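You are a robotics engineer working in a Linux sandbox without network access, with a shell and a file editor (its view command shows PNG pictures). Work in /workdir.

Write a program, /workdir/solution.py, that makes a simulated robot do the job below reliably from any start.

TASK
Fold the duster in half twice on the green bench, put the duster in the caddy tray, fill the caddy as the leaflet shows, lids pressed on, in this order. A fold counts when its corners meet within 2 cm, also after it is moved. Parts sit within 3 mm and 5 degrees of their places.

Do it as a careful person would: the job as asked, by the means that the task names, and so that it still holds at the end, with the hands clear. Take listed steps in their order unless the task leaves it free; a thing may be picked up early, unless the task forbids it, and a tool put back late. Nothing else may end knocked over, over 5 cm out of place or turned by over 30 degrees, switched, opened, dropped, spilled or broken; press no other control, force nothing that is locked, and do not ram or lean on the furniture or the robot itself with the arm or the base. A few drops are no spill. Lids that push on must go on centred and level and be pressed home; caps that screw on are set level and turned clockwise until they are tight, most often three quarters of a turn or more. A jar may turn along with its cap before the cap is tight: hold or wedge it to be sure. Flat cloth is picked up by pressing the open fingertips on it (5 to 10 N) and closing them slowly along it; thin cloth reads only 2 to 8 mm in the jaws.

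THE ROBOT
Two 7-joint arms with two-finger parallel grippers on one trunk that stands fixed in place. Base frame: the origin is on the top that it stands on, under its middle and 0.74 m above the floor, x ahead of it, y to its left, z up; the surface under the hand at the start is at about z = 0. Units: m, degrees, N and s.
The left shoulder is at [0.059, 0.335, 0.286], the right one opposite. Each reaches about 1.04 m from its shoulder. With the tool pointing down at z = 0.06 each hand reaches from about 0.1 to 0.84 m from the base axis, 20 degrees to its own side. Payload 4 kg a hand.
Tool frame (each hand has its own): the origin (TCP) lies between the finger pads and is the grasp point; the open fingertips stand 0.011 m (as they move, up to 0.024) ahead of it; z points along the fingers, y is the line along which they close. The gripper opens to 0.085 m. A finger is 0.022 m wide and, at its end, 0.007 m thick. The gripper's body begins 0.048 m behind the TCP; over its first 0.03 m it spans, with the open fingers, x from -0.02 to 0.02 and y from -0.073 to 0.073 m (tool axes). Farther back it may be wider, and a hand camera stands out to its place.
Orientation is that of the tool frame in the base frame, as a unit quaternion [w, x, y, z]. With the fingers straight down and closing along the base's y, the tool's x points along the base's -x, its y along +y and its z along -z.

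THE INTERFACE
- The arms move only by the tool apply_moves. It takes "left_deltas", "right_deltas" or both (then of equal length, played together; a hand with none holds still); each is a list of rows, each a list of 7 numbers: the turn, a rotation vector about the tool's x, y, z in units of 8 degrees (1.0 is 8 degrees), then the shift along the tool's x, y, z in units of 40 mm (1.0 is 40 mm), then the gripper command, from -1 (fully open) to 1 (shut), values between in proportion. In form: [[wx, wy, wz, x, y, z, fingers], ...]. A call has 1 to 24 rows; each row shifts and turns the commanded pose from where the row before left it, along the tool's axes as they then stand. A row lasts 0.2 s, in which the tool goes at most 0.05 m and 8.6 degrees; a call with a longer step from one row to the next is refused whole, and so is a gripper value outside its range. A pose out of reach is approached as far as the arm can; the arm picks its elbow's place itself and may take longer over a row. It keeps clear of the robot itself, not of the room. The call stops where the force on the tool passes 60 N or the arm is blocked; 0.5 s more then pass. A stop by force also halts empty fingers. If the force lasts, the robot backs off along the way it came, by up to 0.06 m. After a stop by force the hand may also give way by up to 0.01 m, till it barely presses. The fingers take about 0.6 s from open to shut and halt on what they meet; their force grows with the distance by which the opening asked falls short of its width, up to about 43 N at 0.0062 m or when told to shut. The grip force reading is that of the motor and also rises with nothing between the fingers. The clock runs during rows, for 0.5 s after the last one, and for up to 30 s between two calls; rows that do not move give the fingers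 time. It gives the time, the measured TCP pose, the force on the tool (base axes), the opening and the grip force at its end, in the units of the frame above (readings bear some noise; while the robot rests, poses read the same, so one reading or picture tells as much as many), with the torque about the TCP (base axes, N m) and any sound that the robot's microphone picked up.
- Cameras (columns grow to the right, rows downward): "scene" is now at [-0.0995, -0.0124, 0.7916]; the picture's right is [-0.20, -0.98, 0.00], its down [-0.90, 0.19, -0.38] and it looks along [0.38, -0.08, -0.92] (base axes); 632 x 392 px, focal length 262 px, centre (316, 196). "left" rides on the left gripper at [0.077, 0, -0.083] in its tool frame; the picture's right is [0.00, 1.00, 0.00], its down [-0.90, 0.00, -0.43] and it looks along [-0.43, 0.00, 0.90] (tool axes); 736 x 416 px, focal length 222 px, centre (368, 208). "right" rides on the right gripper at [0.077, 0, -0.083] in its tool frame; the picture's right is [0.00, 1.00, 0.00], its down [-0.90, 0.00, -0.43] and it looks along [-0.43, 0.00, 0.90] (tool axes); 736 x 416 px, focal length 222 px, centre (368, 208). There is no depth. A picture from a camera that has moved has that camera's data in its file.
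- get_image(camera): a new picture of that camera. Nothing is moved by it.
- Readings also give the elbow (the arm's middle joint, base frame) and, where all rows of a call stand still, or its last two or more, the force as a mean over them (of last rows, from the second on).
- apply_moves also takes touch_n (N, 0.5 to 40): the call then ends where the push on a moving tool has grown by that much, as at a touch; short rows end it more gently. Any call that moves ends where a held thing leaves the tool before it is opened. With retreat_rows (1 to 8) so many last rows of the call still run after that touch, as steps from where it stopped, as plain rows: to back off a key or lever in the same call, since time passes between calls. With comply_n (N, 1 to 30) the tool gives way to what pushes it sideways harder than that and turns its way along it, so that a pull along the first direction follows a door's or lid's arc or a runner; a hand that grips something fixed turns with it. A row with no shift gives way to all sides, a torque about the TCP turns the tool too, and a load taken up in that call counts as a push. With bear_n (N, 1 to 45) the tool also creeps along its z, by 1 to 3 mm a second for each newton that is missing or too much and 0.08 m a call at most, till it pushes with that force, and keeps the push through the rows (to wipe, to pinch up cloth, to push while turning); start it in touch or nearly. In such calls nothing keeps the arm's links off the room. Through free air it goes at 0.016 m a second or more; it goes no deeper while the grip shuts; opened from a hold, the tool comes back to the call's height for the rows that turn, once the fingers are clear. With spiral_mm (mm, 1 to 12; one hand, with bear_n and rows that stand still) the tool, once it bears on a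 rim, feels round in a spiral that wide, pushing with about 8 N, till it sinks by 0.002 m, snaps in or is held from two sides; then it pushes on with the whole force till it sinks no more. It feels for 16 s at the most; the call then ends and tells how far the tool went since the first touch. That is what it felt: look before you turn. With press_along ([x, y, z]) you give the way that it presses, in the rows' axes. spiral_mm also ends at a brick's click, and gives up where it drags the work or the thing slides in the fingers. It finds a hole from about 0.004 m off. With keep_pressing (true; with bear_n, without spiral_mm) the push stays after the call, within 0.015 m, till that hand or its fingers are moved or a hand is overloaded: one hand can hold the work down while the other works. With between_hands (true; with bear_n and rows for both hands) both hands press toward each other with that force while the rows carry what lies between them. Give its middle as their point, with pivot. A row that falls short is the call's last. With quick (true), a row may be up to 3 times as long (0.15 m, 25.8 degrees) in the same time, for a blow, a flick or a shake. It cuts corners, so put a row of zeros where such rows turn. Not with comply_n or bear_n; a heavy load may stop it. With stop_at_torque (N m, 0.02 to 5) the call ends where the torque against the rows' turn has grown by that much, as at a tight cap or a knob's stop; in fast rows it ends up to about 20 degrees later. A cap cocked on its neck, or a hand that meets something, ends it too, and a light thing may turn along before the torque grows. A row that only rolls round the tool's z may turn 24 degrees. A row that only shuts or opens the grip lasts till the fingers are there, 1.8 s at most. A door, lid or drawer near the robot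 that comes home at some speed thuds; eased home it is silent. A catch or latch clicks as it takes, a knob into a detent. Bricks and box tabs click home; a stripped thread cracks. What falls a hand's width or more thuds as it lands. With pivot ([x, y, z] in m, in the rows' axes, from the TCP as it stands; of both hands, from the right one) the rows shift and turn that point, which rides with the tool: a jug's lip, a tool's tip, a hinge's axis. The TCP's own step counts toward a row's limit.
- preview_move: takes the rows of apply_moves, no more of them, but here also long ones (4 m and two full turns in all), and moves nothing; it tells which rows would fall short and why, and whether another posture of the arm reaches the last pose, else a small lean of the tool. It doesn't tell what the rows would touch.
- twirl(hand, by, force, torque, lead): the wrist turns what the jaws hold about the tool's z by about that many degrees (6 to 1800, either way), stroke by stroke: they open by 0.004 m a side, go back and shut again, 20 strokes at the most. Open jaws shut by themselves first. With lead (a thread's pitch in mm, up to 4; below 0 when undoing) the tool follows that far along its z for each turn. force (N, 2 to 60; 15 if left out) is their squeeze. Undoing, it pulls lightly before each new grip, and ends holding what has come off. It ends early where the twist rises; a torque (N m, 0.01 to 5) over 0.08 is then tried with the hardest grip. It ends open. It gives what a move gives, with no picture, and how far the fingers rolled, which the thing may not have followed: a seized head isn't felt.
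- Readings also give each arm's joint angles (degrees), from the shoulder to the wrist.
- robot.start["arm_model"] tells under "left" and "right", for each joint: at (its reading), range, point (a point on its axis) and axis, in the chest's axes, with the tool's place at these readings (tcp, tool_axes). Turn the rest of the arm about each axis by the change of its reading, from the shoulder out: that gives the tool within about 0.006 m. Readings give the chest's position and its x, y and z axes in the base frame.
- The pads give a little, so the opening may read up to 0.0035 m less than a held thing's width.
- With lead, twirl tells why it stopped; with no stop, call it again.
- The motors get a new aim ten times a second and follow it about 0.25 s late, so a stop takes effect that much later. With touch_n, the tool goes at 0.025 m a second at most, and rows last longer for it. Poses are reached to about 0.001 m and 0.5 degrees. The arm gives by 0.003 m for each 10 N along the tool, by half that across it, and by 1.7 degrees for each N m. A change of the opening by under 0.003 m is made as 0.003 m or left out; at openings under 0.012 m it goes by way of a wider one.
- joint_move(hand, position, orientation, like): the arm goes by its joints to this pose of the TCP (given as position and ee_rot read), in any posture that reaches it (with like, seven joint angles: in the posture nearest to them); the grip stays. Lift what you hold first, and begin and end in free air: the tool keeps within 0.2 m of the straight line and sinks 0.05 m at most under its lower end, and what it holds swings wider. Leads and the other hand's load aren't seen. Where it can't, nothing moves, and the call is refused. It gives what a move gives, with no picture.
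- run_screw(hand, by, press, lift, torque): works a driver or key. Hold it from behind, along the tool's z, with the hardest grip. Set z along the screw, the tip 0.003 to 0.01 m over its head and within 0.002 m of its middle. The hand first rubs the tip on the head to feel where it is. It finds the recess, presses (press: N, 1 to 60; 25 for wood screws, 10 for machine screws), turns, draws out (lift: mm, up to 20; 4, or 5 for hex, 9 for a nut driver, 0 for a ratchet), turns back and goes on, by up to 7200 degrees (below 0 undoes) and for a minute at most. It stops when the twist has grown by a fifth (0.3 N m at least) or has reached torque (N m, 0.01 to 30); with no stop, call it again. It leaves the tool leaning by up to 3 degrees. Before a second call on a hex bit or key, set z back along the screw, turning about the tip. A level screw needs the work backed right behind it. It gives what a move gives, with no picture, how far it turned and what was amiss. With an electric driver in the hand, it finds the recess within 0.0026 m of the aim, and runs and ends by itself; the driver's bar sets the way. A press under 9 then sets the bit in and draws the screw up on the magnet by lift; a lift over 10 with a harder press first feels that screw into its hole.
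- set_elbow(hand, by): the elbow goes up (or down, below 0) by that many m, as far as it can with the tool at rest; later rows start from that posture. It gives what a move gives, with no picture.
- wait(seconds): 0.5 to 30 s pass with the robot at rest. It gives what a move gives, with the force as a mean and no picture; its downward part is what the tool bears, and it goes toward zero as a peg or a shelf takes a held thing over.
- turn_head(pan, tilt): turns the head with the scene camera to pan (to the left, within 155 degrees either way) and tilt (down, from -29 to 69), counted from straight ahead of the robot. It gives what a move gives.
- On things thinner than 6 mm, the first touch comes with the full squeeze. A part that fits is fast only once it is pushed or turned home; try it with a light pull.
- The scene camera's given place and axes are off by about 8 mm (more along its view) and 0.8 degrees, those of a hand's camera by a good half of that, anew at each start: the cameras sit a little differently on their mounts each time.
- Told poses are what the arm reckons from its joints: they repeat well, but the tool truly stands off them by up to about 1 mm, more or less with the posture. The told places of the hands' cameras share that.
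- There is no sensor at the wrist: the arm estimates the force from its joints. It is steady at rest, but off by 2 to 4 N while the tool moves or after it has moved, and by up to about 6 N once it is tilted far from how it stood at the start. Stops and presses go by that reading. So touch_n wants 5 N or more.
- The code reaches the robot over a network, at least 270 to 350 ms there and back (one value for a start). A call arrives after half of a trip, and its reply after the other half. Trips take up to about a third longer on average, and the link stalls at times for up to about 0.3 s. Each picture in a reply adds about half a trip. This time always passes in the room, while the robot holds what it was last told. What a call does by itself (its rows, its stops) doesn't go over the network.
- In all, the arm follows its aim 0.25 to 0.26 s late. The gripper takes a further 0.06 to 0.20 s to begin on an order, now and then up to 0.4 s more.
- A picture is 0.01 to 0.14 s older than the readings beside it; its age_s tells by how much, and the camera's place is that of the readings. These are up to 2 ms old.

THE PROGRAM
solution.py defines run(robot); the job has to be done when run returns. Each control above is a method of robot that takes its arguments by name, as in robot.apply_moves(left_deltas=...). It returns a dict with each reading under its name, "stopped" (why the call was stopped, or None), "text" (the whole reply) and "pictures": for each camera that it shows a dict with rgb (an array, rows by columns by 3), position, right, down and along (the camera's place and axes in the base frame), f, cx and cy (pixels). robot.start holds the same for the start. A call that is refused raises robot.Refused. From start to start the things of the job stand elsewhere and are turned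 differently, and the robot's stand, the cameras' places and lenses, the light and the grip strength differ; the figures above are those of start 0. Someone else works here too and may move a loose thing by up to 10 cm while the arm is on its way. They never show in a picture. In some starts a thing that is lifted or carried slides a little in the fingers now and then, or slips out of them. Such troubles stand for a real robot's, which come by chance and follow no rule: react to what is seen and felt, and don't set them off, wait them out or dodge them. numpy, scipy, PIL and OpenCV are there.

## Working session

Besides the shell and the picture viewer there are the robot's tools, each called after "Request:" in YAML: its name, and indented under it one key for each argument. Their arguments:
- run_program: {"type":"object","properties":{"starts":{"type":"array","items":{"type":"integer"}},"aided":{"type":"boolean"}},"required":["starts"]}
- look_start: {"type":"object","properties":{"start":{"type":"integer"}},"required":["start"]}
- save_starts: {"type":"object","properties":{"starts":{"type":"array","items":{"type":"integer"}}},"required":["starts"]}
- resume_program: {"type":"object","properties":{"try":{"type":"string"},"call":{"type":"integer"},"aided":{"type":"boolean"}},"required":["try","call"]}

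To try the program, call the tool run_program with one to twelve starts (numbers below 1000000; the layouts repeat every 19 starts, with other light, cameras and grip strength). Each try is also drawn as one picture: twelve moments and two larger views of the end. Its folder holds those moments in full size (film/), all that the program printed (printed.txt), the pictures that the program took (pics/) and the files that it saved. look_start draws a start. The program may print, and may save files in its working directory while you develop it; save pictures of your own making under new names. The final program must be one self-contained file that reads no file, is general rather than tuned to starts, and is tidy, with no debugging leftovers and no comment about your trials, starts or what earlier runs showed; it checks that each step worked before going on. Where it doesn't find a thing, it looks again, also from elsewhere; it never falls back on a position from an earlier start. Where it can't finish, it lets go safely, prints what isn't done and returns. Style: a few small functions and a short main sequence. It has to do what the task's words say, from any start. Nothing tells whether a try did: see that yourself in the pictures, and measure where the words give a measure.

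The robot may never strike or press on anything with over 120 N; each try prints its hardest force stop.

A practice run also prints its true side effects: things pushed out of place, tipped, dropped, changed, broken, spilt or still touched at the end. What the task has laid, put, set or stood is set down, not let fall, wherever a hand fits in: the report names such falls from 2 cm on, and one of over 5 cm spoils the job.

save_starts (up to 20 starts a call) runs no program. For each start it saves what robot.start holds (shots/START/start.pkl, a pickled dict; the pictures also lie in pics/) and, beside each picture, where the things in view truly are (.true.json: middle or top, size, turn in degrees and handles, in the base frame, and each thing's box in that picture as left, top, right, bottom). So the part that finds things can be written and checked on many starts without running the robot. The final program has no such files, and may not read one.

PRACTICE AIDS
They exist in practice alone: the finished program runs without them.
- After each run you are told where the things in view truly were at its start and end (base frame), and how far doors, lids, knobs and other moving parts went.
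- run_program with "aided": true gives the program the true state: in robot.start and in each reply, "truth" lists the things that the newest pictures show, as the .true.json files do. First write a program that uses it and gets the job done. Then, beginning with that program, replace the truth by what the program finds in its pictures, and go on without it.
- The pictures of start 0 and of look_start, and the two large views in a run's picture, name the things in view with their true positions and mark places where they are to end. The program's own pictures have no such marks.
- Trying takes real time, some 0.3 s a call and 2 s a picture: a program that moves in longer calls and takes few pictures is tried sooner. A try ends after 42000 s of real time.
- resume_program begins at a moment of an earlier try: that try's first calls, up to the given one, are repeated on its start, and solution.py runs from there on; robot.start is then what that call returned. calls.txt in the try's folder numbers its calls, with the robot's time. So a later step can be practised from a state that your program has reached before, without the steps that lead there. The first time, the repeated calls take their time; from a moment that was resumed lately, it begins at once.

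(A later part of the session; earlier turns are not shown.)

```bash
cd /workdir && ls dev | tr '\n' ' '; echo; cat dev/build.sh; echo ----; cat dev/notes.py
```

```text
base0.py build.sh cached.py cand_122.py cl.sh cloth_notes.py crops.py devlib.py dry.sh dumps dups.py ears.py ed.py exp1.py exp10.py exp11.py exp12.py exp13.py exp14.py exp15.py exp16.py exp17.py exp18.py exp19.py exp2.py exp20.py exp21.py exp22.py exp23.py exp24.py exp25.py exp26.py exp27.py exp28.py exp3.py exp30.py exp31.py exp32.py exp33.py exp34.py exp35.py exp36.py exp37.py exp38.py exp39.py exp4.py exp40.py exp41.py exp42.py exp43.py exp5.py exp6.py exp7.py exp8.py exp9.py exp_base.py exp_res.py f2.sh fallback_043.py fallback_110.py fallback_122.py fan.py frames g.py gaps.py kin0.py lg.sh m.py mk_first.py mk_res.py mk_views.py mont.py notes.py off.py old_60_v1.py old_80_v10.py old_80_v11.py old_80_v12.py old_80_v13.py old_80_v2.py old_80_v4.py old_80_v5.py old_80_v8.py old_80_v9.py old_85_flip.py old_85_sled.py old_85_v10.py old_85_v11.py old_85_v12.py old_85_v13.py old_85_v14.py old_85_v15.py old_85_v2.py old_85_v3.py old_85_v4.py old_85_v5.py old_85_v6.py old_85_v7.py old_85_v8.py old_85_v9.py orient.py p38.py pp.sh queue.txt rec.py rec21.py replay.py seq.py shots.py slack.py strip.py t_193.py t_513.py t_518.py t_any.py t_at.py t_cache.py t_cal.py t_close.py t_col.py t_cor.py t_cz.py t_dent.py t_dent2.py t_drag.py t_dry.py t_ear.py t_exp10.py t_exp2.py t_exp3.py t_exp5.py t_f1.py t_f2.py t_f3.py t_f4.py t_f5.py t_f6.py t_f7.py t_f8.py t_f9.py t_film.py t_first.py t_flap.py t_flat.py t_flaw.py t_frames.py t_fur.py t_g.py t_gap.py t_gap2.py t_gate.py t_grip.py t_hard.py t_held.py t_hem2.py t_hemc.py t_hl.py t_home.py t_home2.py t_jut.py t_lay.py t_lay2.py t_layout.py t_lean.py t_light.py t_next.py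 t_pairs.py t_par.py t_parts.py t_pinch.py t_plan.py t_plan2.py t_pleat.py t_press.py t_r.py t_rand.py t_rel.py t_replan.py t_rims.py t_runs.py t_shape.py t_shear.py t_shear2.py t_skew.py t_skew2.py t_slide.py t_sq.py t_sq2.py t_st2.py t_startup.py t_steps.py t_stow.py t_tips.py t_top.py t_track.py t_tray.py t_tuck.py t_tuck2.py t_up.py t_v.py t_v2.py t_v3.py t_v4.py t_v5.py t_v6.py t_v7.py t_views.py t_why2.py t_why3.py t_zoom.py tidy.py truth_tab.py unrun.py unused.py useq.py views.py why.py 
#!/bin/bash
cd /workdir; cat $(ls src/*.py | grep -v 99_) dev/devlib.py "$@" > solution.py; python3 -m py_compile solution.py
python3 dev/dups.py; python3 -m pyflakes solution.py 2>/dev/null | grep -i undefined; true
----
STARTS={0: [0.4246, 0.1769, 0.2967], 1: [0.4418, 0.1262, 0.2593], 2: [0.4563, 0.056, 0.2677], 3: [0.4394, 0.1358, 0.2863], 4: [0.4511, 0.089, 0.2742], 5: [0.4522, 0.0832, 0.3067], 6: [0.3758, 0.0249, 0.2672], 7: [0.4154, 0.1979, 0.2984], 8: [0.3738, 0.0318, 0.3255], 9: [0.4453, 0.1134, 0.2506], 10: [0.5443, 0.2646, 0.2614], 11: [0.4461, 0.1124, 0.2299], 12: [0.5435, 0.009, 0.3041], 13: [0.4335, 0.1531, 0.2801], 14: [0.5361, 0.0898, 0.2304], 15: [0.3685, 0.0771, 0.3325], 16: [0.4225, 0.181, 0.3017], 17: [0.4461, 0.1124, 0.2301], 18: [0.5351, 0.0937, 0.2929]}
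def which(rig): return min(STARTS,key=lambda s:norm(np.subtract(STARTS[s],rig.robot.start['left_position'])))
def mm(a): return str(np.round(np.array(a)*1000).astype(int).tolist()).replace(', ',',')
def tc(rig):
    t=true_things(rig,'duster') if rig.robot.truth else None
    return (np.array(t[0]['own_corners']),t[0]) if t else (None,None)
def cnote(rig,tag,hands,cam='left'):
    if not rig.robot.truth: return
    rig.robot.get_image(camera=cam); C,t=tc(rig)
    if C is None: return
    log('   ',tag,rig.robot.n,[rig.width(h) for h in hands],mm(C-tips_of(rig,list(hands))[0]*[1,1,0]))
def vnote(rig,view):
    C,t=tc(rig); s=''; layers=view.layers
    if C is not None:
        D=norm(C[:,None]-C); s=f"open {t['lies_open']} "
        if layers==2: s+='GAP '+mm([np.sort(D[i])[1] for i in (1,3)])+' z'+mm(C[:,2])
        elif layers==4 or D.max()<.08: s+='GAP '+mm(D.max())+' '+mm(C-C[2]*[1,1,0])
        elif t['lies_open']>.8: s+=f'D{norm(C[0]-C[2])*1000:.0f}/{norm(C[1]-C[3])*1000:.0f} q{np.ptp(norm(view.quad[:2]-view.quad[2:]))*1000:.0f} a{view.area:.3f} off '+mm([norm((C-q)[:,:2]).min() for q in view.quad])+' z'+mm(C[:,2])+' '+''.join('h' if c.hemmed else '-' for c in view.corners)
        else: s+=' '.join(f"{np.argmin(norm(C-c.point))}{'h' if c.hemmed else '-'}{norm(C-c.point).min()*1000:.0f}" for c in view.corners)
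    log('VIEW',rig.robot.n,'t',round(rig.robot.t),'L',layers,mm(view.middle[:2]-[0,rig.room.board[1,3]]),*([mm(view.size),'w',mm(view.waviness),'hem',mm(view.hem_depth)] if view.waviness<.03 else []),s)
def truth_of(rig,part,m):
    T=rig.robot.truth or []; T=T['things'] if isinstance(T,dict) else T
    T=[t for t in T if t['name'].split()[-1]==part.name.split()[-1] and t['name'].split()[0] in('small','polish','shine') and ('bottle' not in part.name or part.name in t['name'])]
    return min(T,key=lambda t:norm(m-t['centre'])) if T else None
def note(rig,tag,part,frame,q,ref):
    m=part.middle(frame); T=truth_of(rig,part,m)
    log(' ',tag,rig.robot.n,'q',round(q,2),'d',((m-part.middle(ref))*1000).round(1),'ang',round(angle_between(frame[:3,2],ref[:3,2]),1),*(['true-est',((T['centre']-m)*1000).round(1),'tilt',T['tilt']] if T else []))
def xnote(rig):
    if not rig.robot.truth: return log('DONE',round(rig.robot.t))
    rig.robot.get_image(camera='scene'); T=rig.robot.truth; c=np.array([t for t in T if t['name']=='care caddy'][0]['centre']); out=[]
    for p in rig.parts:
        g=level(c)+p.middle(p.home); t=truth_of(rig,p,g); out.append(f"{norm(g-t['centre'])*1000:.0f}/{t['tilt']}" if t else '?')
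    C,t=tc(rig); log('DONE',round(rig.robot.t),*out,*(['gap',mm(norm(C[:,None]-C).max()),mm(np.subtract(t['centre'],c))] if t else []))
def pnote(rig,part):
    if not rig.robot.truth: return
    if part.frame is None: return log('  est none',part.name)
    m=part.middle(part.frame); T=truth_of(rig,part,m)
    log('  est',part.name,mm(m-rig.room.board[:3,3]),'tilt',round(angle_between(part.frame[:3,2],Z)),'dir',round(bearing(part.frame[:3,2])),*(['true-est',mm(T['centre']-m),T['tilt'],T['yaw']] if T else []))
def lower_middle(self, middle, inward):
    """The middle of the doubled duster's lower layer along its open edge. Where that layer juts out, the hems look wider."""
    depths, offset = np.arange(-0.012, 0.023, 0.0005), 0
    for along in np.outer([1, -1], np.cross(Z, inward)):
        lines = middle + np.outer(SIDE / 2 - depths, along) + np.arange(0.014, 0.04, 0.002)[:, None, None] * inward
        hem = self.at(self.any_hem + self.flat_hem, lines).mean(axis=0).clip(0.201) - 0.2
        offset += along * (np.average(depths, weights=hem) + 0.0005 * self.at(self.mask, lines).mean(axis=0).sum())
    return middle + np.clip(offset, -0.004, 0.004)
def hem_distances(picture, tips):
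    """How far off the nearest hems lie to either side of the left one of two pinches. A pinch that takes too much of a layer draws its hem in."""
    along, steps = unit(level(tips[0] - tips[1])), np.arange(0.08, 0.16, 0.001)
    starts = level(tips[0], 0.004) - np.arange(0, 0.02, 0.004)[:, None, None] * along
    strips = np.array([starts + np.outer(side * steps, np.cross(along, Z)) for side in (1, -1)])
    hem = redness(sample(picture.rgb, picture.project(strips))) > 0.25
    return np.median(steps[hem.argmax(axis=-1)], axis=1)
def dent(picture, spot, outward):
    """How deep a dent the outline beyond a spot shows, as it does where the lowest layer stands off the bench."""
    view, across = TopView([picture], spot, 0.09), np.outer(np.arange(-0.044, 0.045, 0.002), np.cross(outward, Z))
    cloth = view.at(view.mask, spot + across + np.arange(0.05, -0.01, -CELL)[:, None, None] * outward)
    edge = ndimage.uniform_filter1d(np.maximum.accumulate(cloth).sum(axis=0) * CELL, 3)
    log('ACT dent' + mm(10 * ((edge[:-28] + edge[28:]) / 2 - edge[14:-14]).max()))
    return ((edge[:-28] + edge[28:]) / 2 - edge[14:-14]).max()
```

```bash
cd /workdir && python3 - <<'E'
import re
for s in range(525,537):
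    L=[l.split() for l in open(f'runs/122_start{s}/calls.txt')]
    t=[float(l[1]) for l in L]; k=[l[3] for l in L]
    # runs of apply_moves without a picture
    out=[];i=0
    while i<len(L):
        j=i
        while j<len(L) and k[j]=='apply_moves': j+=1
        if j-i>=11 and j<len(L):
            out.append((j+1,k[j][:3],j-i,round(max(t[a]-t[a-1] for a in range(i,j))),round(t[j])))
        i=j+1
    print(s,len(L),out)
E
cat > dev/probe.py <<'E'
import numpy as np
def run(robot):
    for reply in (robot.start, robot.get_image(camera="scene")):
        T = reply.get("truth") or []
        T = T["things"] if isinstance(T, dict) else T
        for t in T:
            if "duster" in t["name"] and "own_corners" in t:
                C = np.array(t["own_corners"]); D = np.linalg.norm(C[:, None] - C, axis=-1)
                print("max", round(D.max() * 1000, 1), "nearest", np.round(np.sort(D)[:, 1] * 1000, 1).tolist())
                return
E
cp dev/probe.py solution.py
```

```text
525 767 [(122, 'get', 13, 4, 250), (168, 'get', 13, 9, 343), (251, 'get', 12, 9, 509), (291, 'get', 23, 3, 572), (338, 'get', 15, 9, 670), (388, 'get', 13, 9, 766), (435, 'get', 13, 5, 850), (474, 'get', 12, 6, 926), (503, 'get', 20, 37, 1035), (521, 'get', 11, 6, 1076)]
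526 465 [(140, 'get', 12, 6, 297), (169, 'get', 20, 37, 406), (187, 'get', 11, 6, 446)]
527 388 [(116, 'get', 12, 9, 266), (145, 'get', 20, 27, 373), (163, 'get', 11, 6, 414)]
528 452 [(119, 'get', 12, 10, 261), (148, 'get', 20, 37, 369), (166, 'get', 11, 6, 408)]
529 596 [(46, 'get', 11, 22, 127), (143, 'get', 12, 10, 299), (180, 'get', 14, 10, 378), (246, 'get', 12, 6, 504), (275, 'get', 20, 37, 615), (293, 'get', 11, 6, 655)]
530 463 [(172, 'get', 20, 37, 400), (191, 'get', 12, 6, 440)]
531 437 [(48, 'get', 12, 13, 124), (144, 'get', 12, 9, 309), (173, 'get', 20, 32, 414), (191, 'get', 11, 6, 455)]
532 449 [(98, 'get', 12, 6, 208), (127, 'get', 20, 37, 316), (145, 'get', 11, 6, 356)]
533 1016 [(49, 'joi', 11, 17, 156), (219, 'get', 14, 10, 480), (270, 'get', 14, 10, 587), (354, 'get', 13, 10, 752), (424, 'joi', 12, 10, 897), (443, 'get', 13, 9, 945), (482, 'get', 15, 10, 1035), (526, 'get', 16, 10, 1136), (602, 'get', 13, 5, 1271), (649, 'joi', 13, 4, 1355), (726, 'get', 17, 37, 1574), (758, 'get', 17, 37, 1680), (793, 'get', 20, 27, 1791), (812, 'get', 12, 6, 1835)]
534 423 [(102, 'get', 12, 10, 220), (131, 'get', 20, 37, 324), (149, 'get', 11, 6, 364)]
535 386 [(168, 'get', 20, 42, 427), (187, 'get', 12, 6, 468)]
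536 461 [(93, 'get', 13, 5, 183), (145, 'get', 13, 9, 275), (180, 'get', 12, 9, 352), (209, 'get', 20, 28, 458), (227, 'get', 11, 6, 498)]
```

Request:
resume_program:
  try: "122_start532"
  call: 127
  aided: true

```text
start 532: the program ran to its end; ended at 317 s after 1 calls; force stops 0; side effects: none; picture: runs/123_start532/film.png
truly, at the start (base frame, m): duster middle [0.365, 0.42, 0.017], its own corners [[0.29, 0.347, 0.012], [0.268, 0.432, 0.014], [0.429, 0.43, 0.001], [0.409, 0.327, 0.001]], 25% lying open; green bench top [0.375, -0.085, 0.0], turned 90.0 degrees; caddy tray top [0.415, -0.028, 0.018], turned 90.0 degrees; small oil bottle middle [0.147, -0.386, 0.015], turned -90.0 degrees; small cleaner bottle middle [0.269, -0.431, 0.015], turned 180.0 degrees; small cream bottle middle [0.278, -0.203, 0.053], turned 119.0 degrees; polish tin middle [0.195, 0.052, 0.022], turned -177.0 degrees; polish tin middle [0.272, -0.048, 0.026], turned 83.0 degrees; shine brush middle [0.187, -0.301, 0.023], turned 127.0 degrees; polish knob middle [0.357, -0.447, 0.014], turned -37.0 degrees; polish lid middle [0.466, -0.357, 0.017], turned 21.0 degrees; polish lid middle [0.201, -0.122, 0.016], turned -10.0 degrees; care caddy middle [0.415, -0.107, 0.026], turned -90.0 degrees; caddy leaflet middle [0.664, -0.065, 0.133], turned -93.0 degrees; caddy board middle [0.365, -0.155, 0.006], turned -90.0 degrees
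truly, at the end (base frame, m): duster middle [0.341, 0.209, 0.004], its own corners [[0.27, 0.283, 0.005], [0.282, 0.28, 0.001], [0.269, 0.279, 0.001], [0.27, 0.28, 0.003]], 25% lying open; green bench top [0.375, -0.085, 0.0], turned 90.0 degrees; caddy tray top [0.415, -0.028, 0.018], turned 90.0 degrees; small oil bottle middle [0.147, -0.386, 0.015], turned -90.0 degrees; small cleaner bottle middle [0.269, -0.431, 0.015], turned 180.0 degrees; small cream bottle middle [0.278, -0.203, 0.053], turned 119.0 degrees; polish tin middle [0.195, 0.052, 0.022], turned -177.0 degrees; polish tin middle [0.272, -0.048, 0.026], turned 83.0 degrees; shine brush middle [0.187, -0.301, 0.023], turned 127.0 degrees; polish knob middle [0.357, -0.447, 0.014], turned -37.0 degrees; polish lid middle [0.466, -0.357, 0.017], turned 21.0 degrees; polish lid middle [0.201, -0.122, 0.016], turned -10.0 degrees; care caddy middle [0.415, -0.107, 0.026], turned -90.0 degrees; caddy board middle [0.365, -0.155, 0.006], turned -90.0 degrees; caddy leaflet middle [0.664, -0.065, 0.133], turned -93.0 degrees; balm tin middle [0.275, 0.596, 0.008], turned -85.0 degrees
truly, parts that move: brown mailer right inner wall turns from 90 (shut) to 0 (open) degrees: 0 at the start, 0 to 0 on the way, 0 at the end; brown mailer right wall top turns from 90 (shut) to 0 (open) degrees: 0 at the start, 0 to 0 on the way, 0 at the end
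max 13.0 nearest [3.6, 12.2, 2.4, 2.4]
```

Request:
resume_program:
  try: "122_start527"
  call: 145
  aided: true

```text
start 527: the program ran to its end; ended at 374 s after 1 calls; force stops 0; side effects: none; picture: runs/124_start527/film.png
truly, at the start (base frame, m): duster middle [0.422, 0.319, 0.019], its own corners [[0.34, 0.262, 0.001], [0.331, 0.354, 0.009], [0.495, 0.312, 0.001], [0.468, 0.227, 0.001]], 25% lying open; green bench top [0.375, -0.185, 0.0], turned 90.0 degrees; caddy tray top [0.415, -0.128, 0.018], turned 90.0 degrees; small oil bottle middle [0.413, -0.546, 0.015], turned 0.0 degrees; small cleaner bottle middle [0.236, -0.42, 0.053], turned -17.0 degrees; small cream bottle middle [0.351, -0.425, 0.053], turned -45.0 degrees; polish tin middle [0.24, -0.041, 0.026], turned 76.0 degrees; polish tin middle [0.248, -0.127, 0.026], turned 31.0 degrees; shine brush middle [0.191, -0.473, 0.024], turned -3.0 degrees; polish knob middle [0.283, -0.546, 0.014], turned 8.0 degrees; polish lid middle [0.217, -0.323, 0.017], turned 165.0 degrees; polish lid middle [0.261, -0.221, 0.017], turned 140.0 degrees; caddy leaflet middle [0.671, -0.16, 0.133], turned -92.0 degrees; care caddy middle [0.415, -0.207, 0.026], turned -90.0 degrees; caddy board middle [0.365, -0.255, 0.006], turned -90.0 degrees
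truly, at the end (base frame, m): duster middle [0.342, 0.106, 0.004], its own corners [[0.271, 0.179, 0.004], [0.284, 0.176, 0.001], [0.268, 0.173, 0.001], [0.267, 0.174, 0.002]], 27% lying open; green bench top [0.375, -0.185, 0.0], turned 90.0 degrees; caddy tray top [0.415, -0.128, 0.018], turned 90.0 degrees; small oil bottle middle [0.413, -0.546, 0.015], turned 0.0 degrees; small cleaner bottle middle [0.236, -0.42, 0.053], turned -17.0 degrees; small cream bottle middle [0.351, -0.425, 0.053], turned -45.0 degrees; polish tin middle [0.256, -0.067, 0.026], turned 78.0 degrees; polish tin middle [0.248, -0.127, 0.026], turned 31.0 degrees; shine brush middle [0.191, -0.473, 0.024], turned -3.0 degrees; polish knob middle [0.283, -0.546, 0.014], turned 8.0 degrees; polish lid middle [0.217, -0.323, 0.017], turned 165.0 degrees; polish lid middle [0.261, -0.221, 0.017], turned 140.0 degrees; care caddy middle [0.415, -0.207, 0.026], turned -90.0 degrees; caddy board middle [0.365, -0.255, 0.006], turned -90.0 degrees; caddy leaflet middle [0.671, -0.16, 0.133], turned -92.0 degrees; balm tin middle [0.275, 0.496, 0.008], turned -85.0 degrees
truly, parts that move: brown mailer right inner wall turns from 90 (shut) to 0 (open) degrees: 0 at the start, 0 to 0 on the way, 0 at the end; brown mailer right front ear turns from 90 (shut) to 0 (open) degrees: -0 at the start, -0 to -0 on the way, -0 at the end
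max 17.1 nearest [6.7, 13.7, 1.7, 1.7]
```

Request:
resume_program:
  try: "122_start528"
  call: 148
  aided: true

```text
start 528: the program ran to its end; ended at 369 s after 1 calls; force stops 0; side effects: none; picture: runs/125_start528/film.png
truly, at the start (base frame, m): duster middle [0.378, 0.254, 0.018], its own corners [[0.296, 0.187, 0.016], [0.28, 0.258, 0.017], [0.452, 0.273, 0.001], [0.41, 0.158, 0.001]], 23% lying open; green bench top [0.375, -0.185, 0.0], turned 90.0 degrees; caddy tray top [0.415, -0.128, 0.018], turned 90.0 degrees; small oil bottle middle [0.379, -0.531, 0.015], turned 0.0 degrees; small cleaner bottle middle [0.29, -0.478, 0.053], turned 20.0 degrees; small cream bottle middle [0.436, -0.457, 0.053], turned -20.0 degrees; polish tin middle [0.234, -0.023, 0.026], turned 66.0 degrees; polish tin middle [0.25, -0.145, 0.026], turned -90.0 degrees; shine brush middle [0.19, -0.52, 0.014], turned 147.0 degrees; polish knob middle [0.138, -0.385, 0.014], turned -101.0 degrees; polish lid middle [0.192, -0.311, 0.013], turned -6.0 degrees; polish lid middle [0.25, -0.218, 0.017], turned -4.0 degrees; caddy leaflet middle [0.654, -0.172, 0.133], turned -89.0 degrees; care caddy middle [0.415, -0.207, 0.026], turned -90.0 degrees
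truly, at the end (base frame, m): duster middle [0.343, 0.111, 0.004], its own corners [[0.273, 0.184, 0.009], [0.284, 0.18, 0.001], [0.27, 0.181, 0.004], [0.272, 0.181, 0.007]], 26% lying open; green bench top [0.375, -0.185, 0.0], turned 90.0 degrees; caddy tray top [0.415, -0.128, 0.018], turned 90.0 degrees; small oil bottle middle [0.379, -0.531, 0.015], turned 0.0 degrees; small cleaner bottle middle [0.29, -0.478, 0.053], turned 20.0 degrees; small cream bottle middle [0.436, -0.457, 0.053], turned -20.0 degrees; polish tin middle [0.234, -0.023, 0.026], turned 66.0 degrees; polish tin middle [0.25, -0.145, 0.026], turned -90.0 degrees; shine brush middle [0.19, -0.52, 0.014], turned 147.0 degrees; polish knob middle [0.138, -0.385, 0.014], turned -101.0 degrees; polish lid middle [0.192, -0.311, 0.013], turned -6.0 degrees; polish lid middle [0.25, -0.218, 0.017], turned -4.0 degrees; care caddy middle [0.415, -0.207, 0.026], turned -90.0 degrees; caddy board middle [0.365, -0.255, 0.006], turned -90.0 degrees; caddy leaflet middle [0.654, -0.172, 0.133], turned -89.0 degrees; balm tin middle [0.275, 0.496, 0.008], turned -85.0 degrees
truly, parts that move: brown mailer right inner wall turns from 90 (shut) to 0 (open) degrees: 0 at the start, 0 to 0 on the way, 0 at the end; brown mailer right outer wall turns from 90 (shut) to 0 (open) degrees: -0 at the start, -0 to -0 on the way, -0 at the end
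max 14.4 nearest [3.7, 13.5, 3.6, 3.6]
```

Request:
resume_program:
  try: "122_start530"
  call: 172
  aided: true

```text
start 530: the program ran to its end; ended at 401 s after 1 calls; force stops 0; side effects: none; picture: runs/126_start530/film.png
truly, at the start (base frame, m): duster middle [0.287, 0.331, 0.019], its own corners [[0.209, 0.269, 0.007], [0.201, 0.356, 0.014], [0.368, 0.34, 0.001], [0.315, 0.235, 0.001]], 22% lying open; green bench top [0.325, -0.135, 0.0], turned 90.0 degrees; caddy tray top [0.365, -0.078, 0.018], turned 90.0 degrees; small oil bottle middle [0.415, -0.406, 0.053], turned -74.0 degrees; small cleaner bottle middle [0.536, -0.395, 0.015], turned -93.0 degrees; small cream bottle middle [0.281, -0.487, 0.015], turned -6.0 degrees; polish tin middle [0.149, 0.041, 0.022], turned -87.0 degrees; polish tin middle [0.157, -0.11, 0.026], turned 176.0 degrees; shine brush middle [0.206, -0.333, 0.028], turned 171.0 degrees; polish knob middle [0.235, -0.421, 0.035], turned -57.0 degrees; polish lid middle [0.2, -0.267, 0.017], turned 90.0 degrees; polish lid middle [0.2, -0.181, 0.017], turned 90.0 degrees; caddy leaflet middle [0.612, -0.114, 0.133], turned -85.0 degrees; care caddy middle [0.365, -0.157, 0.026], turned -90.0 degrees; caddy board middle [0.315, -0.205, 0.006], turned -90.0 degrees
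truly, at the end (base frame, m): duster middle [0.316, 0.159, 0.004], its own corners [[0.245, 0.234, 0.005], [0.256, 0.229, 0.001], [0.245, 0.227, 0.002], [0.242, 0.23, 0.004]], 26% lying open; green bench top [0.325, -0.135, 0.0], turned 90.0 degrees; caddy tray top [0.365, -0.078, 0.018], turned 90.0 degrees; small oil bottle middle [0.415, -0.406, 0.053], turned -74.0 degrees; small cleaner bottle middle [0.536, -0.395, 0.015], turned -93.0 degrees; small cream bottle middle [0.281, -0.487, 0.015], turned -6.0 degrees; polish tin middle [0.149, 0.041, 0.022], turned -87.0 degrees; polish tin middle [0.157, -0.11, 0.026], turned 176.0 degrees; shine brush middle [0.206, -0.333, 0.028], turned 171.0 degrees; polish knob middle [0.235, -0.421, 0.035], turned -57.0 degrees; polish lid middle [0.2, -0.267, 0.017], turned 90.0 degrees; polish lid middle [0.2, -0.181, 0.017], turned 90.0 degrees; care caddy middle [0.365, -0.157, 0.026], turned -90.0 degrees; caddy board middle [0.315, -0.205, 0.006], turned -90.0 degrees; caddy leaflet middle [0.612, -0.114, 0.133], turned -85.0 degrees; leather coin purse middle [0.355, 0.546, 0.008], turned -4.0 degrees
truly, parts that move: brown mailer right inner wall turns from 90 (shut) to 0 (open) degrees: 0 at the start, 0 to 0 on the way, 0 at the end
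max 14.4 nearest [5.1, 11.2, 4.7, 4.7]
```

Request:
resume_program:
  try: "122_start531"
  call: 173
  aided: true

```text
start 531: the program ran to its end; ended at 415 s after 1 calls; force stops 0; side effects: none; picture: runs/127_start531/film.png
truly, at the start (base frame, m): duster middle [0.341, 0.354, 0.02], its own corners [[0.29, 0.325, 0.001], [0.259, 0.388, 0.008], [0.353, 0.327, 0.05], [0.395, 0.26, 0.001]], 20% lying open; green bench top [0.375, -0.135, 0.0], turned 90.0 degrees; caddy tray top [0.415, -0.078, 0.018], turned 90.0 degrees; small oil bottle middle [0.391, -0.481, 0.015], turned 0.0 degrees; small cleaner bottle middle [0.509, -0.429, 0.053], turned -2.0 degrees; small cream bottle middle [0.413, -0.37, 0.053], turned 23.0 degrees; polish tin middle [0.219, -0.016, 0.026], turned 172.0 degrees; polish tin middle [0.211, -0.095, 0.026], turned 57.0 degrees; shine brush middle [0.2, -0.347, 0.027], turned -177.0 degrees; polish knob middle [0.297, -0.395, 0.035], turned -90.0 degrees; polish lid middle [0.25, -0.267, 0.017], turned 90.0 degrees; polish lid middle [0.207, -0.188, 0.017], turned 166.0 degrees; care caddy middle [0.415, -0.157, 0.026], turned -90.0 degrees; caddy board middle [0.365, -0.205, 0.006], turned -90.0 degrees; caddy leaflet middle [0.671, -0.203, 0.133], turned -87.0 degrees
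truly, at the end (base frame, m): duster middle [0.341, 0.16, 0.004], its own corners [[0.282, 0.235, 0.001], [0.266, 0.225, 0.001], [0.263, 0.229, 0.005], [0.274, 0.229, 0.008]], 27% lying open; green bench top [0.375, -0.135, 0.0], turned 90.0 degrees; caddy tray top [0.415, -0.078, 0.018], turned 90.0 degrees; small oil bottle middle [0.391, -0.481, 0.015], turned 0.0 degrees; small cleaner bottle middle [0.509, -0.429, 0.053], turned -2.0 degrees; small cream bottle middle [0.413, -0.37, 0.053], turned 23.0 degrees; polish tin middle [0.219, -0.016, 0.026], turned 172.0 degrees; polish tin middle [0.211, -0.095, 0.026], turned 57.0 degrees; shine brush middle [0.2, -0.347, 0.027], turned -177.0 degrees; polish knob middle [0.297, -0.395, 0.035], turned -90.0 degrees; polish lid middle [0.25, -0.267, 0.017], turned 90.0 degrees; polish lid middle [0.207, -0.188, 0.017], turned 166.0 degrees; care caddy middle [0.415, -0.157, 0.026], turned -90.0 degrees; caddy board middle [0.365, -0.205, 0.006], turned -90.0 degrees; caddy leaflet middle [0.671, -0.203, 0.133], turned -87.0 degrees; balm tin middle [0.275, 0.546, 0.008], turned -85.0 degrees
truly, parts that move: brown mailer right lid wing turns from 90 (shut) to 0 (open) degrees: 0 at the start, 0 to 0 on the way, 0 at the end; brown mailer right inner wall turns from 90 (shut) to 0 (open) degrees: 0 at the start, 0 to 0 on the way, 0 at the end
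max 20.3 nearest [12.2, 6.4, 6.4, 11.4]
```

```bash
cd /workdir && cp dev/fallback_122.py solution.py && ls src && grep -n "^def \|^class " src/8*.py | cut -c1-150 && awk '/^def pinch\(/,/^def unfold/' solution.py | head -330
```

```text
10_geom.py
20_arm.py
30_rig.py
40_see.py
45_shape.py
50_caddy.py
55_parts.py
60_plan.py
70_fill.py
80_cloth_see.py
85_cloth.py
90_main.py
src/80_cloth_see.py:11:class Corner:
src/80_cloth_see.py:22:def redness(rgb):
src/80_cloth_see.py:27:def meeting(points, directions):
src/80_cloth_see.py:33:def right_angles(picture):
src/80_cloth_see.py:45:def raised_corners(pictures):
src/80_cloth_see.py:54:class TopView:
src/85_cloth.py:8:def beside(rig, x, y):
src/85_cloth.py:13:def on_bench(rig, view):
src/85_cloth.py:17:def in_tray(rig, points, margin=0.0):
src/85_cloth.py:21:def stand_back(rig, y):
src/85_cloth.py:25:def stand_aside(rig):
src/85_cloth.py:29:def overview(rig, middle):
src/85_cloth.py:48:def holding(rig, holds, square=False):
src/85_cloth.py:56:def upright(rig, tips, yaws, square=False):
src/85_cloth.py:61:def facing(line):
src/85_cloth.py:66:def abreast(middle, height, line, close, tilt=0):
src/85_cloth.py:76:def tips_of(rig, hands=HANDS):
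src/85_cloth.py:80:def carry(rig, stances, speed=0.1):
src/85_cloth.py:87:def come_down(rig, view, grips, onward, opening):
src/85_cloth.py:103:def rub(rig, hands, opening, force, goals=None):
src/85_cloth.py:115:def shut_on(rig, hands, force, goals=None):
src/85_cloth.py:123:def on_top(rig, hands, force):
src/85_cloth.py:128:def pinch(rig, view, grips, onward):
src/85_cloth.py:135:def release(rig, stances, opening=0.016):
src/85_cloth.py:144:def stepped(stance, *steps):
src/85_cloth.py:148:def wipe(rig, stance, speed):
src/85_cloth.py:155:def drag_along(rig, view, spot, goal):
src/85_cloth.py:164:def square_up(rig, view):
src/85_cloth.py:175:def corner_on_top(rig, view):
src/85_cloth.py:184:def peel(rig, corner):
src/85_cloth.py:205:def draw_out(rig, view):
src/85_cloth.py:233:def hang(rig, above, opening):
src/85_cloth.py:251:def over_free_spot(rig, view):
src/85_cloth.py:260:def unfold(rig, view):
src/85_cloth.py:272:def edge_pairs(view, fussy):
src/85_cloth.py:287:def stretch(rig, held, widest):
src/85_cloth.py:296:def smooth_out(rig, hands, step, opening=0.045):
src/85_cloth.py:304:def turn_out(rig, view, fold, way, length):
src/85_cloth.py:326:def spread(rig, view, left, right):
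src/85_cloth.py:366:def halving(rig, tips, end, angle):
src/85_cloth.py:380:def lay(rig, up, down, off):
src/85_cloth.py:388:def fold_once(rig, view):
src/85_cloth.py:397:def take_both_layers(rig, grips, pressing):
src/85_cloth.py:418:def fold_again(rig, view):
src/85_cloth.py:438:def stow(rig, view):
src/85_cloth.py:461:def put_down(rig):
src/85_cloth.py:471:def lift_open(rig, view, afresh=False):
src/85_cloth.py:482:def flatten_and_fold(rig, view, attempt):
src/85_cloth.py:506:def advance(rig, view, attempt):
src/85_cloth.py:517:def spot_duster(rig):
src/85_cloth.py:527:def do_duster(rig, middle):
def pinch(rig, view, grips, onward):
    """Bring the open fingertips down to the cloth and take hold of it."""
    come_down(rig, view, grips, onward, 0.045)
    shut_on(rig, list(grips), 8)


def release(rig, stances, opening=0.016):
    """Open the fingers a little and move them off the cloth through these poses."""
    rig.jaws(dict.fromkeys(stances[0], opening), 3)
    try:
        rig.glide({h: [s[h] for s in stances] for h in stances[0]}, 0.05)
    except Slipped:    # cloth that still leant on a finger
        rig.glide({h: [s[h] for s in stances[-2:]] for h in stances[0]}, 0.05)


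def stepped(stance, *steps):
    return [{hand: shifted(frame, step) for hand, frame in stance.items()} for step in steps]


def wipe(rig, stance, speed):
    """Press the shut fingertips on the cloth, move them to these poses, and lift them off."""
    rig.play(dict.fromkeys(stance, [[0] * 6 + [1]] * 6), bear_n=8)
    rig.glide({h: [frame] for h, frame in stance.items()}, speed, bear_n=8)
    rig.glide({h: [shifted(rig.tool(h), 0.07 * Z)] for h in stance}, 0.08)


def drag_along(rig, view, spot, goal):
    """Draw a spot of the duster along the bench."""
    if ground(rig, spot[None])[0] > 0:
        raise NoRoom("that part of the duster is not on the bench")
    start, end = (upright(rig, [level(p, 0.001)], [facing(spot - view.middle)]) for p in (spot, goal))
    come_down(rig, view, start, [end], 0)
    wipe(rig, end, 0.09)


def square_up(rig, view):
    """Press the shut fingertips of both hands on the duster's shorter diagonal, and stretch it until the duster is square."""
    way = unit(min(view.quad[[1, 2]] - view.quad[[3, 0]], key=norm))
    start, end = holding(rig, [abreast(view.middle + (0.02 + pull / 2) * way, 0.001, (0.29 + pull) * way, close=False)
                               for pull in (0, min(0.005 + 0.7 * view.skew, 0.024))])
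    come_down(rig, view, start, [end], 0)
    wipe(rig, end, 0.02)
    return view.middle


def corner_on_top(rig, view):
    """Look closely at the far side of a heap for a corner that stands free on it."""
    pictures = []
    for y in (0.04, -0.01, -0.06):
        rig.travel("left", pose(level(view.middle, 0.1) + (0.02, y, 0), downward(190)))
        pictures.append(look(rig, "left"))
    return next((c for c in raised_corners(pictures) if c.point[0] > view.middle[0] and view.at(grown(view.mask, 6), c.point) > 0.5), None)


def peel(rig, corner):
    """Take a corner off the top of the heap, without what lies under it, and draw it out."""
    tip, inward = corner.point, unit(corner.sides.sum(axis=0))
    goal = beside(rig, rig.room.board[0, 3] + 0.245, 0.58)
    way, yaw = unit(level(goal - tip)), bearing(inward) % 360
    path = [(tip + 0.008 * inward + 0.05 * Z, yaw), (tip + 0.008 * inward - 0.012 * Z, yaw), (tip + 0.04 * Z, yaw),
            (level(tip + 0.04 * way, 0.09), (yaw + 215) / 2), (level(tip + 0.1 * way, 0.09), 215),
            (level(goal - 0.04 * way, 0.025), 215), (level(goal, 0.01), 215)]
    above, grip, *moves = holding(rig, [{"left": (*hold, 0, 0)} for hold in path])
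    off = stepped(moves[-1], 0.012 * way, 0.02 * (way + Z), 0.02 * way + 0.06 * Z)
    rig.jaws({"left": 0.04})
    rig.line_up({"left": [stance["left"] for stance in (above, grip, *moves, *off)]})
    rig.glide({"left": [grip["left"]]}, 0.04)
    rig.jaws({"left": 0}, 6)
    carry(rig, moves, 0.08)
    release(rig, off)
    return goal - 0.16 * way


def draw_out(rig, view):
    """Draw the duster along by a corner, which pulls out what lies loose or trails under it. A heap is drawn away from the robot."""
    with suppress(NoRoom):
        if view.heaped and view.middle[0] < 0.46 and (corner := corner_on_top(rig, view)):
            return peel(rig, corner)
        if view.flaws == 1 and view.area > 0.97 and view.skew > 0.005:
            return square_up(rig, view)
    places = [(0.65, 0.35), (0.65, 0.56), (0.28, 0.56), (0.26, 0.35)] + ([(0.25, 0.265)] if view.open else [(0.28, 0.23), (0.42, 0.23)])
    goals = [beside(rig, *place) for place in places]
    choices = [(corner, goal, 1.6 if corner.hemmed else 0.6 + 0.4 * view.hemmed_at(corner.point)) for corner in view.corners for goal in goals]
    choices += [(view.corner_towards(unit(level(goal - view.middle))), goal, 0.3) for goal in goals]
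    choices += [(corner, (corner.point + 0.12 * unit(corner.point - view.middle)).clip(beside(rig, 0.25, y), beside(rig, 0.66, 0.58)), 1.6)
                for corner in view.corners if corner.hemmed and view.open for y in (0.25, 0.31)]

    def promise(corner, goal, worth):
        way = level(goal - corner.point)
        outward = np.interp(angle_between(way, corner.point - view.middle), [50 + 30 * view.heaped, 90], [1, 0])
        loose = 5 + 1000 * view.slack(corner) if view.open else 50 + 300 * view.heaped * unit(way)[0]
        return worth * outward * (loose + np.maximum(-view.folds() @ unit(way), 0).sum()) * min(norm(way), 0.24)

    for corner, goal, _ in sorted(choices, key=lambda choice: -promise(*choice))[:12]:
        with suppress(NoRoom):
            drag_along(rig, view, corner.point + 0.014 * unit(corner.sides.sum(axis=0)), goal)
            return level(goal) + 0.13 * unit(level(view.middle - goal))
    raise NoRoom("the duster is out of reach")


def hang(rig, above, opening):
    """Pinch the duster under this pose, lift it till it falls open, and trail it onto the bench."""
    trail = [(beside(rig, x, 0.41) + z * Z, 270, 0, 0) for x, z in ((0.26, 0.39), (0.27, 0.335), (0.56, 0.04), (0.6, 0.012))]
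    moves = [{"left": raised(above, 0.17)}, *(holding(rig, [{"left": hold}])[0] for hold in trail)]
    rig.jaws({"left": opening})
    rig.travel("left", above, *(move["left"] for move in moves))
    rig.glide({"left": [shifted(above, -0.055 * Z)]}, 0.015, touch_n=6)
    shut_on(rig, ["left"], 7)
    carry(rig, moves[:2], 0.15)
    carry(rig, moves[2:], 0.12)
    release(rig, stepped(moves[-1], 0.06 * Z), 0.025)
    return beside(rig, 0.46, 0.4)


def over_free_spot(rig, view):
    """A pose above a spot well inside the duster at which the fingers have room, best near a true corner."""
    inside = ndimage.distance_transform_edt(view.mask)
    spots = view.points(np.argwhere(inside > min(22, inside.max() / 2))[::20])
    aim = next((corner.point for corner in view.corners if corner.hemmed), beside(rig, 0.3, 0.4))
    spot = spots[np.argmax(rig.gaps(spots[:, None] * [1, 1, 0] + 0.05 * Z, 0).clip(max=0.045) - 0.02 * norm(aim - spots))]
    return holding(rig, [{"left": (level(spot, z), 200, 0, 0)} for z in (ground(rig, spot[None])[0] + 0.04, 0.15)])[0]["left"]


def unfold(rig, view):
```

```bash
cd /workdir && cat dev/devlib.py; echo -----; ls -t dev/exp*.py | head -5; echo; cat dev/exp43.py | head -80; echo ----; ls -d runs/108*; for d in runs/108*; do grep -h "GAP\|VAR\|variant" $d/printed.txt | cut -c1-190 | head -8; done | head -70
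```

```text
import pickle, time, sys
_T0=time.time()
_LOG=open('log.txt','w') if __name__!='__main__' else sys.stdout
def log(*a):
    print(f'[{time.time()-_T0:5.0f}]',*[np.round(x,4).tolist() if isinstance(x,(np.ndarray,np.floating,float)) else x for x in a],file=_LOG,flush=True)
class Spy:
    def __init__(s,robot):
        s._r=robot; s.start=robot.start; s.Refused=robot.Refused; s.n=0; s.truth=robot.start.get('truth'); s.f=open('calls.pkl','wb'); s.t=0
        pickle.dump(('start',{},{k:v for k,v in robot.start.items() if k!='pictures'}),s.f)
    def __getattr__(s,n):
        def f(**kw):
            s.n+=1
            r=getattr(s._r,n)(**kw)
            s.t=r.get('time_s',s.t)
            if 'truth' in r and r['pictures']: s.truth=r['truth']
            d={k:v for k,v in r.items() if k!='pictures'}; d['cams']={c:{k:v for k,v in p.items() if k!='rgb'} for c,p in r['pictures'].items()}
            pickle.dump((n,kw,d),s.f); s.f.flush()
            if r.get('stopped') and 'as much' not in r['stopped']: log('  call',s.n,r['stopped'])
            for k,v in r.items():
                if 'sound' in k or 'heard' in k or 'out of reach' in k: log('  call',s.n,k,v)
            return r
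        return f
def true_things(rig,name):
    T=rig.robot.truth; T=T['things'] if isinstance(T,dict) else T
    return [t for t in T if t['name']==name]
def true_duster(rig,cam='scene',tag=''):
    rig.robot.get_image(camera=cam); t=true_things(rig,'duster')
    if t:
        C=np.array(t[0]['own_corners']); log(tag,'call',rig.robot.n,'t',rig.robot.t,'duster',t[0]['own_corners'],t[0]['lies_open'],t[0]['top_z']); return C
def info(rig,h,tag=''):
    L=rig.state; log(tag,h,'call',rig.robot.n,'t',L['time_s'],'p',L[h+'_position'],'F',L[h+'_wrist_force'],'w',L[h+'_grip_width'],'g',L[h+'_gripper_force'],'J',L[h+'_joint angles'])
-----
dev/exp43.py
dev/exp42.py
dev/exp41.py
dev/exp40.py
dev/exp38.py

def main(robot):
    rig,view=resumed(robot,514)
    middle=fold_again(rig,view)
    for k in range(2):
        view=overview(rig,middle); vnote(rig,view); log('stacked',view.stacked)
        if k==1: break
        middle=unfold(rig,view)
----
runs/108_start228
runs/108_start238
runs/108_start241
runs/108_start247
runs/108_start253
runs/108_start257
runs/108_start260
runs/108_start261
```

```bash
cd /workdir && sed -n 1,147p src/85_cloth.py; sed -n 362,470p src/85_cloth.py
```

```text
# ---------------------------------------------------------------- handling the duster

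TRAY = np.array([0, 0.079, 0.018])    # the middle of the tray's floor on the caddy


def beside(rig, x, y):
    """A place on the bench: x ahead of the robot, y to the left of the caddy's middle."""
    return np.array([x, rig.room.board[1, 3] + y, 0])


def on_bench(rig, view):
    return ground(rig, view.middle[None])[0] == 0


def in_tray(rig, points, margin=0.0):
    return (np.abs(apply(inv(rig.room.caddy), points) - TRAY)[..., :2] < np.add((0.092, 0.095), margin)).all(axis=-1)


def stand_back(rig, y):
    rig.travel("right", pose(apply(rig.room.board, (-0.04, y, 0.2)), downward(-120)))


def stand_aside(rig):
    rig.travel("left", pose(beside(rig, 0.42, 0.5) + 0.25 * Z, downward(250, 25)))


def overview(rig, middle):
    """Look at the whole duster from two places above it."""
    stand_back(rig, min(0.05, middle[1] - rig.room.board[1, 3] - 0.33))
    rig.jaws({"left": FULL_OPEN})
    for _ in range(3):
        spots = [level(middle, 0.25) + (-0.025, y, 0) for y in (-0.06, 0.06)]
        pictures = []
        for spot in sorted(spots, key=lambda spot: norm(spot - rig.tool("left")[:3, 3])):
            rig.travel("left", pose(spot.clip((0.3, -1, 0), (0.48, 1, 1)), downward(200, -15)))
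            pictures.append(look(rig, "left"))
        view = TopView(pictures, middle)
        if in_tray(rig, view.middle):
            view = TopView(pictures, middle, height=0.022, within=lambda points: in_tray(rig, points))
        if view.whole:
            return view
        middle = view.middle
    raise Trouble("the duster is partly hidden")


def holding(rig, holds, square=False):
    """Poses for a series of holds. The hands keep their slants, so they do not twist the cloth that they grip."""
    stances, shortfall = rig.stances(holds, square)
    if shortfall > 0.015:
        raise NoRoom("the hands have no room there")
    return stances


def upright(rig, tips, yaws, square=False):
    """The poses that put the fingertips of the left hand, or of both, on these points from above."""
    return holding(rig, [{hand: (tip, yaw, 0, 0) for hand, tip, yaw in zip(HANDS, tips, yaws)}], square)[0]


def facing(line):
    """The yaw at which the left hand's fingers close along a line."""
    return (bearing(line) - 35) % 180 + 125


def abreast(middle, height, line, close, tilt=0):
    """A hold for both hands at the ends of a line from the right one to the left one. Close together, both cameras stand outside.

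    A tilt moves the wrists to the right of that line."""
    left, right = level(middle, height) + np.outer([0.5, -0.5], line)
    if close:
        return {"left": (left, bearing(line) + 180, 6, -tilt), "right": (right, bearing(line), 6, tilt)}
    return {"left": (left, bearing(line) + 180, 3, -tilt), "right": (right, bearing(line) + 180, -3, -tilt)}


def tips_of(rig, hands=HANDS):
    return np.array([apply(rig.tool(h), Z * fingertip(0)) for h in hands])


def carry(rig, stances, speed=0.1):
    """Move through these poses, and make sure that the cloth is still held."""
    rig.glide({h: [s[h] for s in stances] for h in stances[0]}, speed)
    if min(rig.width(h) for h in stances[0]) < 0.0008:
        raise Trouble("the duster is not in the fingers")


def come_down(rig, view, grips, onward, opening):
    """Bring the fingertips down on the cloth, unless it has moved since it was seen."""
    low = {h: shifted(f, Z * (0.005 + 0.011 * abs(f[2, 0]))) for h, f in grips.items()}
    rig.jaws(dict.fromkeys(grips, min(opening, 0.025)))
    apart = {h: 0.03 * unit(level(f[:3, 3] - np.mean(list(grips.values()), axis=0)[:3, 3])) for h, f in grips.items()}
    rig.line_up({h: [shifted(low[h], 0.05 * Z + apart[h]), low[h], *(s[h] for s in onward)] for h in grips})
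    hand = min(grips)
    close = TopView([look(rig, hand)], apply(grips[hand], Z * fingertip(0)), 0.04)
    agreement = np.mean((view.at(view.mask, close.points(np.argwhere(close.seen))) > 0.5) == close.mask[close.seen])
    log('  agree', round(agreement, 2))
    if agreement < 0.75:
        raise Trouble("the duster has moved")
    rig.jaws(dict.fromkeys(grips, opening))
    rig.glide({h: [low[h] @ pose(Z * (fingertip(0) - fingertip(opening)))] for h in grips}, 0.08)


def rub(rig, hands, opening, force, goals=None):
    """Press the fingertips on the cloth and close or open them slowly along it; the hands may meanwhile move to given poses."""
    start, count = rig.command(hands[0]), round(abs(rig.opening[hands[0]] - opening) / 0.0045)
    rig.opening.update(dict.fromkeys(hands, opening))
    rows = {h: np.c_[np.zeros((count + 4, 6)), np.pad(np.linspace(start, rig.command(h), count), (3, 1), "edge")] for h in hands}
    for hand in goals or ():
        move = inv(rig.tool(hand)) @ goals[hand]
        rows[hand][4:-1, :6] = np.r_[Rotation.from_matrix(move[:3, :3]).as_rotvec(degrees=True) / 8, move[:3, 3] / 0.04] / (count - 1)
    with suppress(Slipped):    # layers that shift between the fingers
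        rig.play(rows, bear_n=force)


def shut_on(rig, hands, force, goals=None):
    rub(rig, hands, 0, force, goals)
    rig.play(dict.fromkeys(hands, [[0] * 6 + [1]]))
    log('  shut', rig.robot.n, [(rig.width(h), round(angle_between(rig.tool(h)[:3, 2], -Z))) for h in hands])
    if min(rig.width(h) for h in hands) < 0.0008:
        raise Trouble("the fingers closed on nothing")


def on_top(rig, hands, force):
    """The reading at which hands that now touch nothing will press with this force."""
    return force + max(0, *(-rig.force(h) @ rig.tool(h)[:3, 2] for h in hands))


def pinch(rig, view, grips, onward):
    """Bring the open fingertips down to the cloth and take hold of it."""
    come_down(rig, view, grips, onward, 0.045)
    shut_on(rig, list(grips), 8)
    cnote(rig, 'pinched', grips)


def release(rig, stances, opening=0.016):
    """Open the fingers a little and move them off the cloth through these poses."""
    rig.jaws(dict.fromkeys(stances[0], opening), 3)
    try:
        rig.glide({h: [s[h] for s in stances] for h in stances[0]}, 0.05)
    except Slipped:    # cloth that still leant on a finger
        rig.glide({h: [s[h] for s in stances[-2:]] for h in stances[0]}, 0.05)


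def stepped(stance, *steps):
    return [{hand: shifted(frame, step) for hand, frame in stance.items()} for step in steps]


        smooth_out(rig, HANDS, 0.022 * way)
    return start + 0.18 * way


def halving(rig, tips, end, angle):
    """Poses that grip the cloth at both ends of a line across its middle, lift it, lay it down on its side, and leave it.

    It lands at a slant and is dragged to its end, so that its layers stay taut."""
    middle, line, back = tips.mean(axis=0), tips[0] - tips[1], heading(angle + 90)
    start, close, turned = end + 0.19 * back, norm(line) < 0.135, norm(line) * heading(angle)
    trail = (0.19, 0.165, 17), (0.18, 0.142, 17), (0.125, 0.12, 17), (0.095, 0.096, 25), (0.04, 0.04, 35), (0, 0.013, 35)
    path = [(middle, 0, line, 0), (middle, 0.05, line, 0), ((middle + start) / 2, 0.17, line, 8),
            (start, 0.17, norm(line) * unit(line + turned), 17), *((end + left * back, height, turned, tilt) for left, height, tilt in trail)]
    grips, *moves = holding(rig, [abreast(*place, close, tilt) for *place, tilt in path], square=True)
    log('  leans', [round(np.degrees(np.arcsin(f[:3, 2] @ unit(line)))) for f in grips.values()])
    return grips, moves[:4], moves[4:], stepped(moves[-1], -0.022 * back, 0.02 * Z - 0.022 * back, 0.06 * Z)


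def lay(rig, up, down, off):
    carry(rig, up)
    cnote(rig, 'hung', HANDS)
    carry(rig, down, 0.08)
    cnote(rig, 'laid', HANDS)
    release(rig, off)


def fold_once(rig, view):
    """Fold the duster in half: pick it up by both ends of its middle line, and lay it down on its side."""
    ends, end = view.middle_line, np.minimum(beside(rig, 0.425, 0.4), (1, 0.243, 0))
    grips, up, down, off = halving(rig, ends + np.outer([-0.02, 0.02], unit(ends[0] - ends[1])), end, 45)
    pinch(rig, view, grips, up + down + off)
    lay(rig, up, down, off)
    return end + 0.06 * heading(120)


def take_both_layers(rig, grips, pressing):
    """Pinch the doubled duster at its crease and tip that up, so that both layers rise as one ridge for the other hand.

    Tells whether that hand has them both."""
    left, right = (apply(grips[hand], Z * fingertip(0)) for hand in HANDS)
    tipped = about(right, spun(20, unit(np.cross(left - right, Z)))) @ grips["right"]
    rig.glide({"left": [shifted(grips["left"], 0.05 * Z)]}, 0.05)
    shut_on(rig, ["right"], on_top(rig, ["right"], 7))
    rig.glide({"right": [shifted(tipped, 0.015 * Z)]}, 0.05)
    rig.jaws({"left": 0.034})
    rig.glide({"left": [shifted(grips["left"], 0.009 * Z)]}, 0.05)
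    if pressing:
        rub(rig, ["left"], 0, on_top(rig, ["left"], 5))
    else:
        with suppress(Slipped):    # layers that shift between the fingers
            rig.jaws({"left": 0}, 10)
    rig.play({"left": [[0] * 6 + [1]]})
    log('ACT G' + 'p' * pressing + mm([rig.width('left') * 10, rig.width('right') * 10]))
    return rig.width("left") > 0.0026


def fold_again(rig, view):
    """Fold the doubled duster across. Pressing on its open edge may shift the layers, so that is left for a second try."""
    for pressing in (False, True):
        ends = (view.quad + np.roll(view.quad, -1, axis=0))[np.argsort(view.size)[2:]] / 2
        ends, end = ends[np.argsort(ends @ view.folds().sum(axis=0))], beside(rig, (rig.room.board[0, 3] + 0.39) / 2, 0.31)
        grips, up, down, off = halving(rig, ends + np.outer([-0.025, 0.012], unit(ends[0] - ends[1])), end, 88)
        come_down(rig, view, grips, up + down + off, 0.045)
        if take_both_layers(rig, grips, pressing):
            carry(rig, stepped(grips, 0.02 * Z), 0.05)
            lay(rig, up, down, off)
            return end + 0.06 * heading(170)
        rig.glide({hand: [shifted(grips[hand], 0.004 * Z)] for hand in HANDS}, 0.05)
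        smooth_out(rig, HANDS, 0 * Z, 0.07)
        view = overview(rig, view.middle)
        vnote(rig, view)
        if view.misfit(2) > 0.02 or view.hem_depth > 0.012:
            break
    return view.middle


def stow(rig, view):
    """Draw the folded duster into the tray by the corner at which all its layers are joined."""
    corner = view.quad[np.argmax(view.quad @ view.folds().sum(axis=0))]
    way = unit(level(corner - view.middle))

    def held(point, height, angle, tilt):
        return {"right": (level(point, height), angle + 270, 0, -tilt)}

    path = (-0.1, 0.175, 0.09, -70, 20), (-0.08, 0.072, 0.09, -62, 25), (0.002, 0.031, 0.06, -34, 28), (0.05, 0.022, 0.031, -41, 25)
    grip, shut, *moves = holding(rig, [held(corner - 0.009 * way, 0, bearing(way), 9), held(corner - 0.027 * way, 0.005, bearing(way), 20),
                                       held(corner, 0.03, bearing(way), 15),
                                       *(held(apply(rig.room.caddy, (x, y, 0)), *rest) for x, y, *rest in path)], square=True)
    off = stepped(moves[-1], 0.008 * heading(-45), 0.012 * heading(-45) + 0.02 * Z, 0.06 * Z)
    stand_aside(rig)
    come_down(rig, view, grip, moves + off, 0.042)
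    shut_on(rig, ["right"], 8, shut)
    carry(rig, moves[:3], 0.08)
    carry(rig, moves[3:], 0.07)
    cnote(rig, 'laid', ["right"], 'right')
    release(rig, off)
    return apply(rig.room.caddy, TRAY)


def put_down(rig):
    """Lower whatever the fingers still hold, and let go of it."""
    with suppress(Trouble):
        if hands := [h for h in HANDS if rig.opening[h] == 0 and rig.width(h) > 0.0008]:
            if (drop := tips_of(rig, hands)[:, 2].min() - 0.012) > 0.003:
                rig.glide({h: [shifted(rig.tool(h), -drop * Z)] for h in hands}, 0.025, touch_n=6)
    for hand in HANDS:
        let_go(rig, hand)
```

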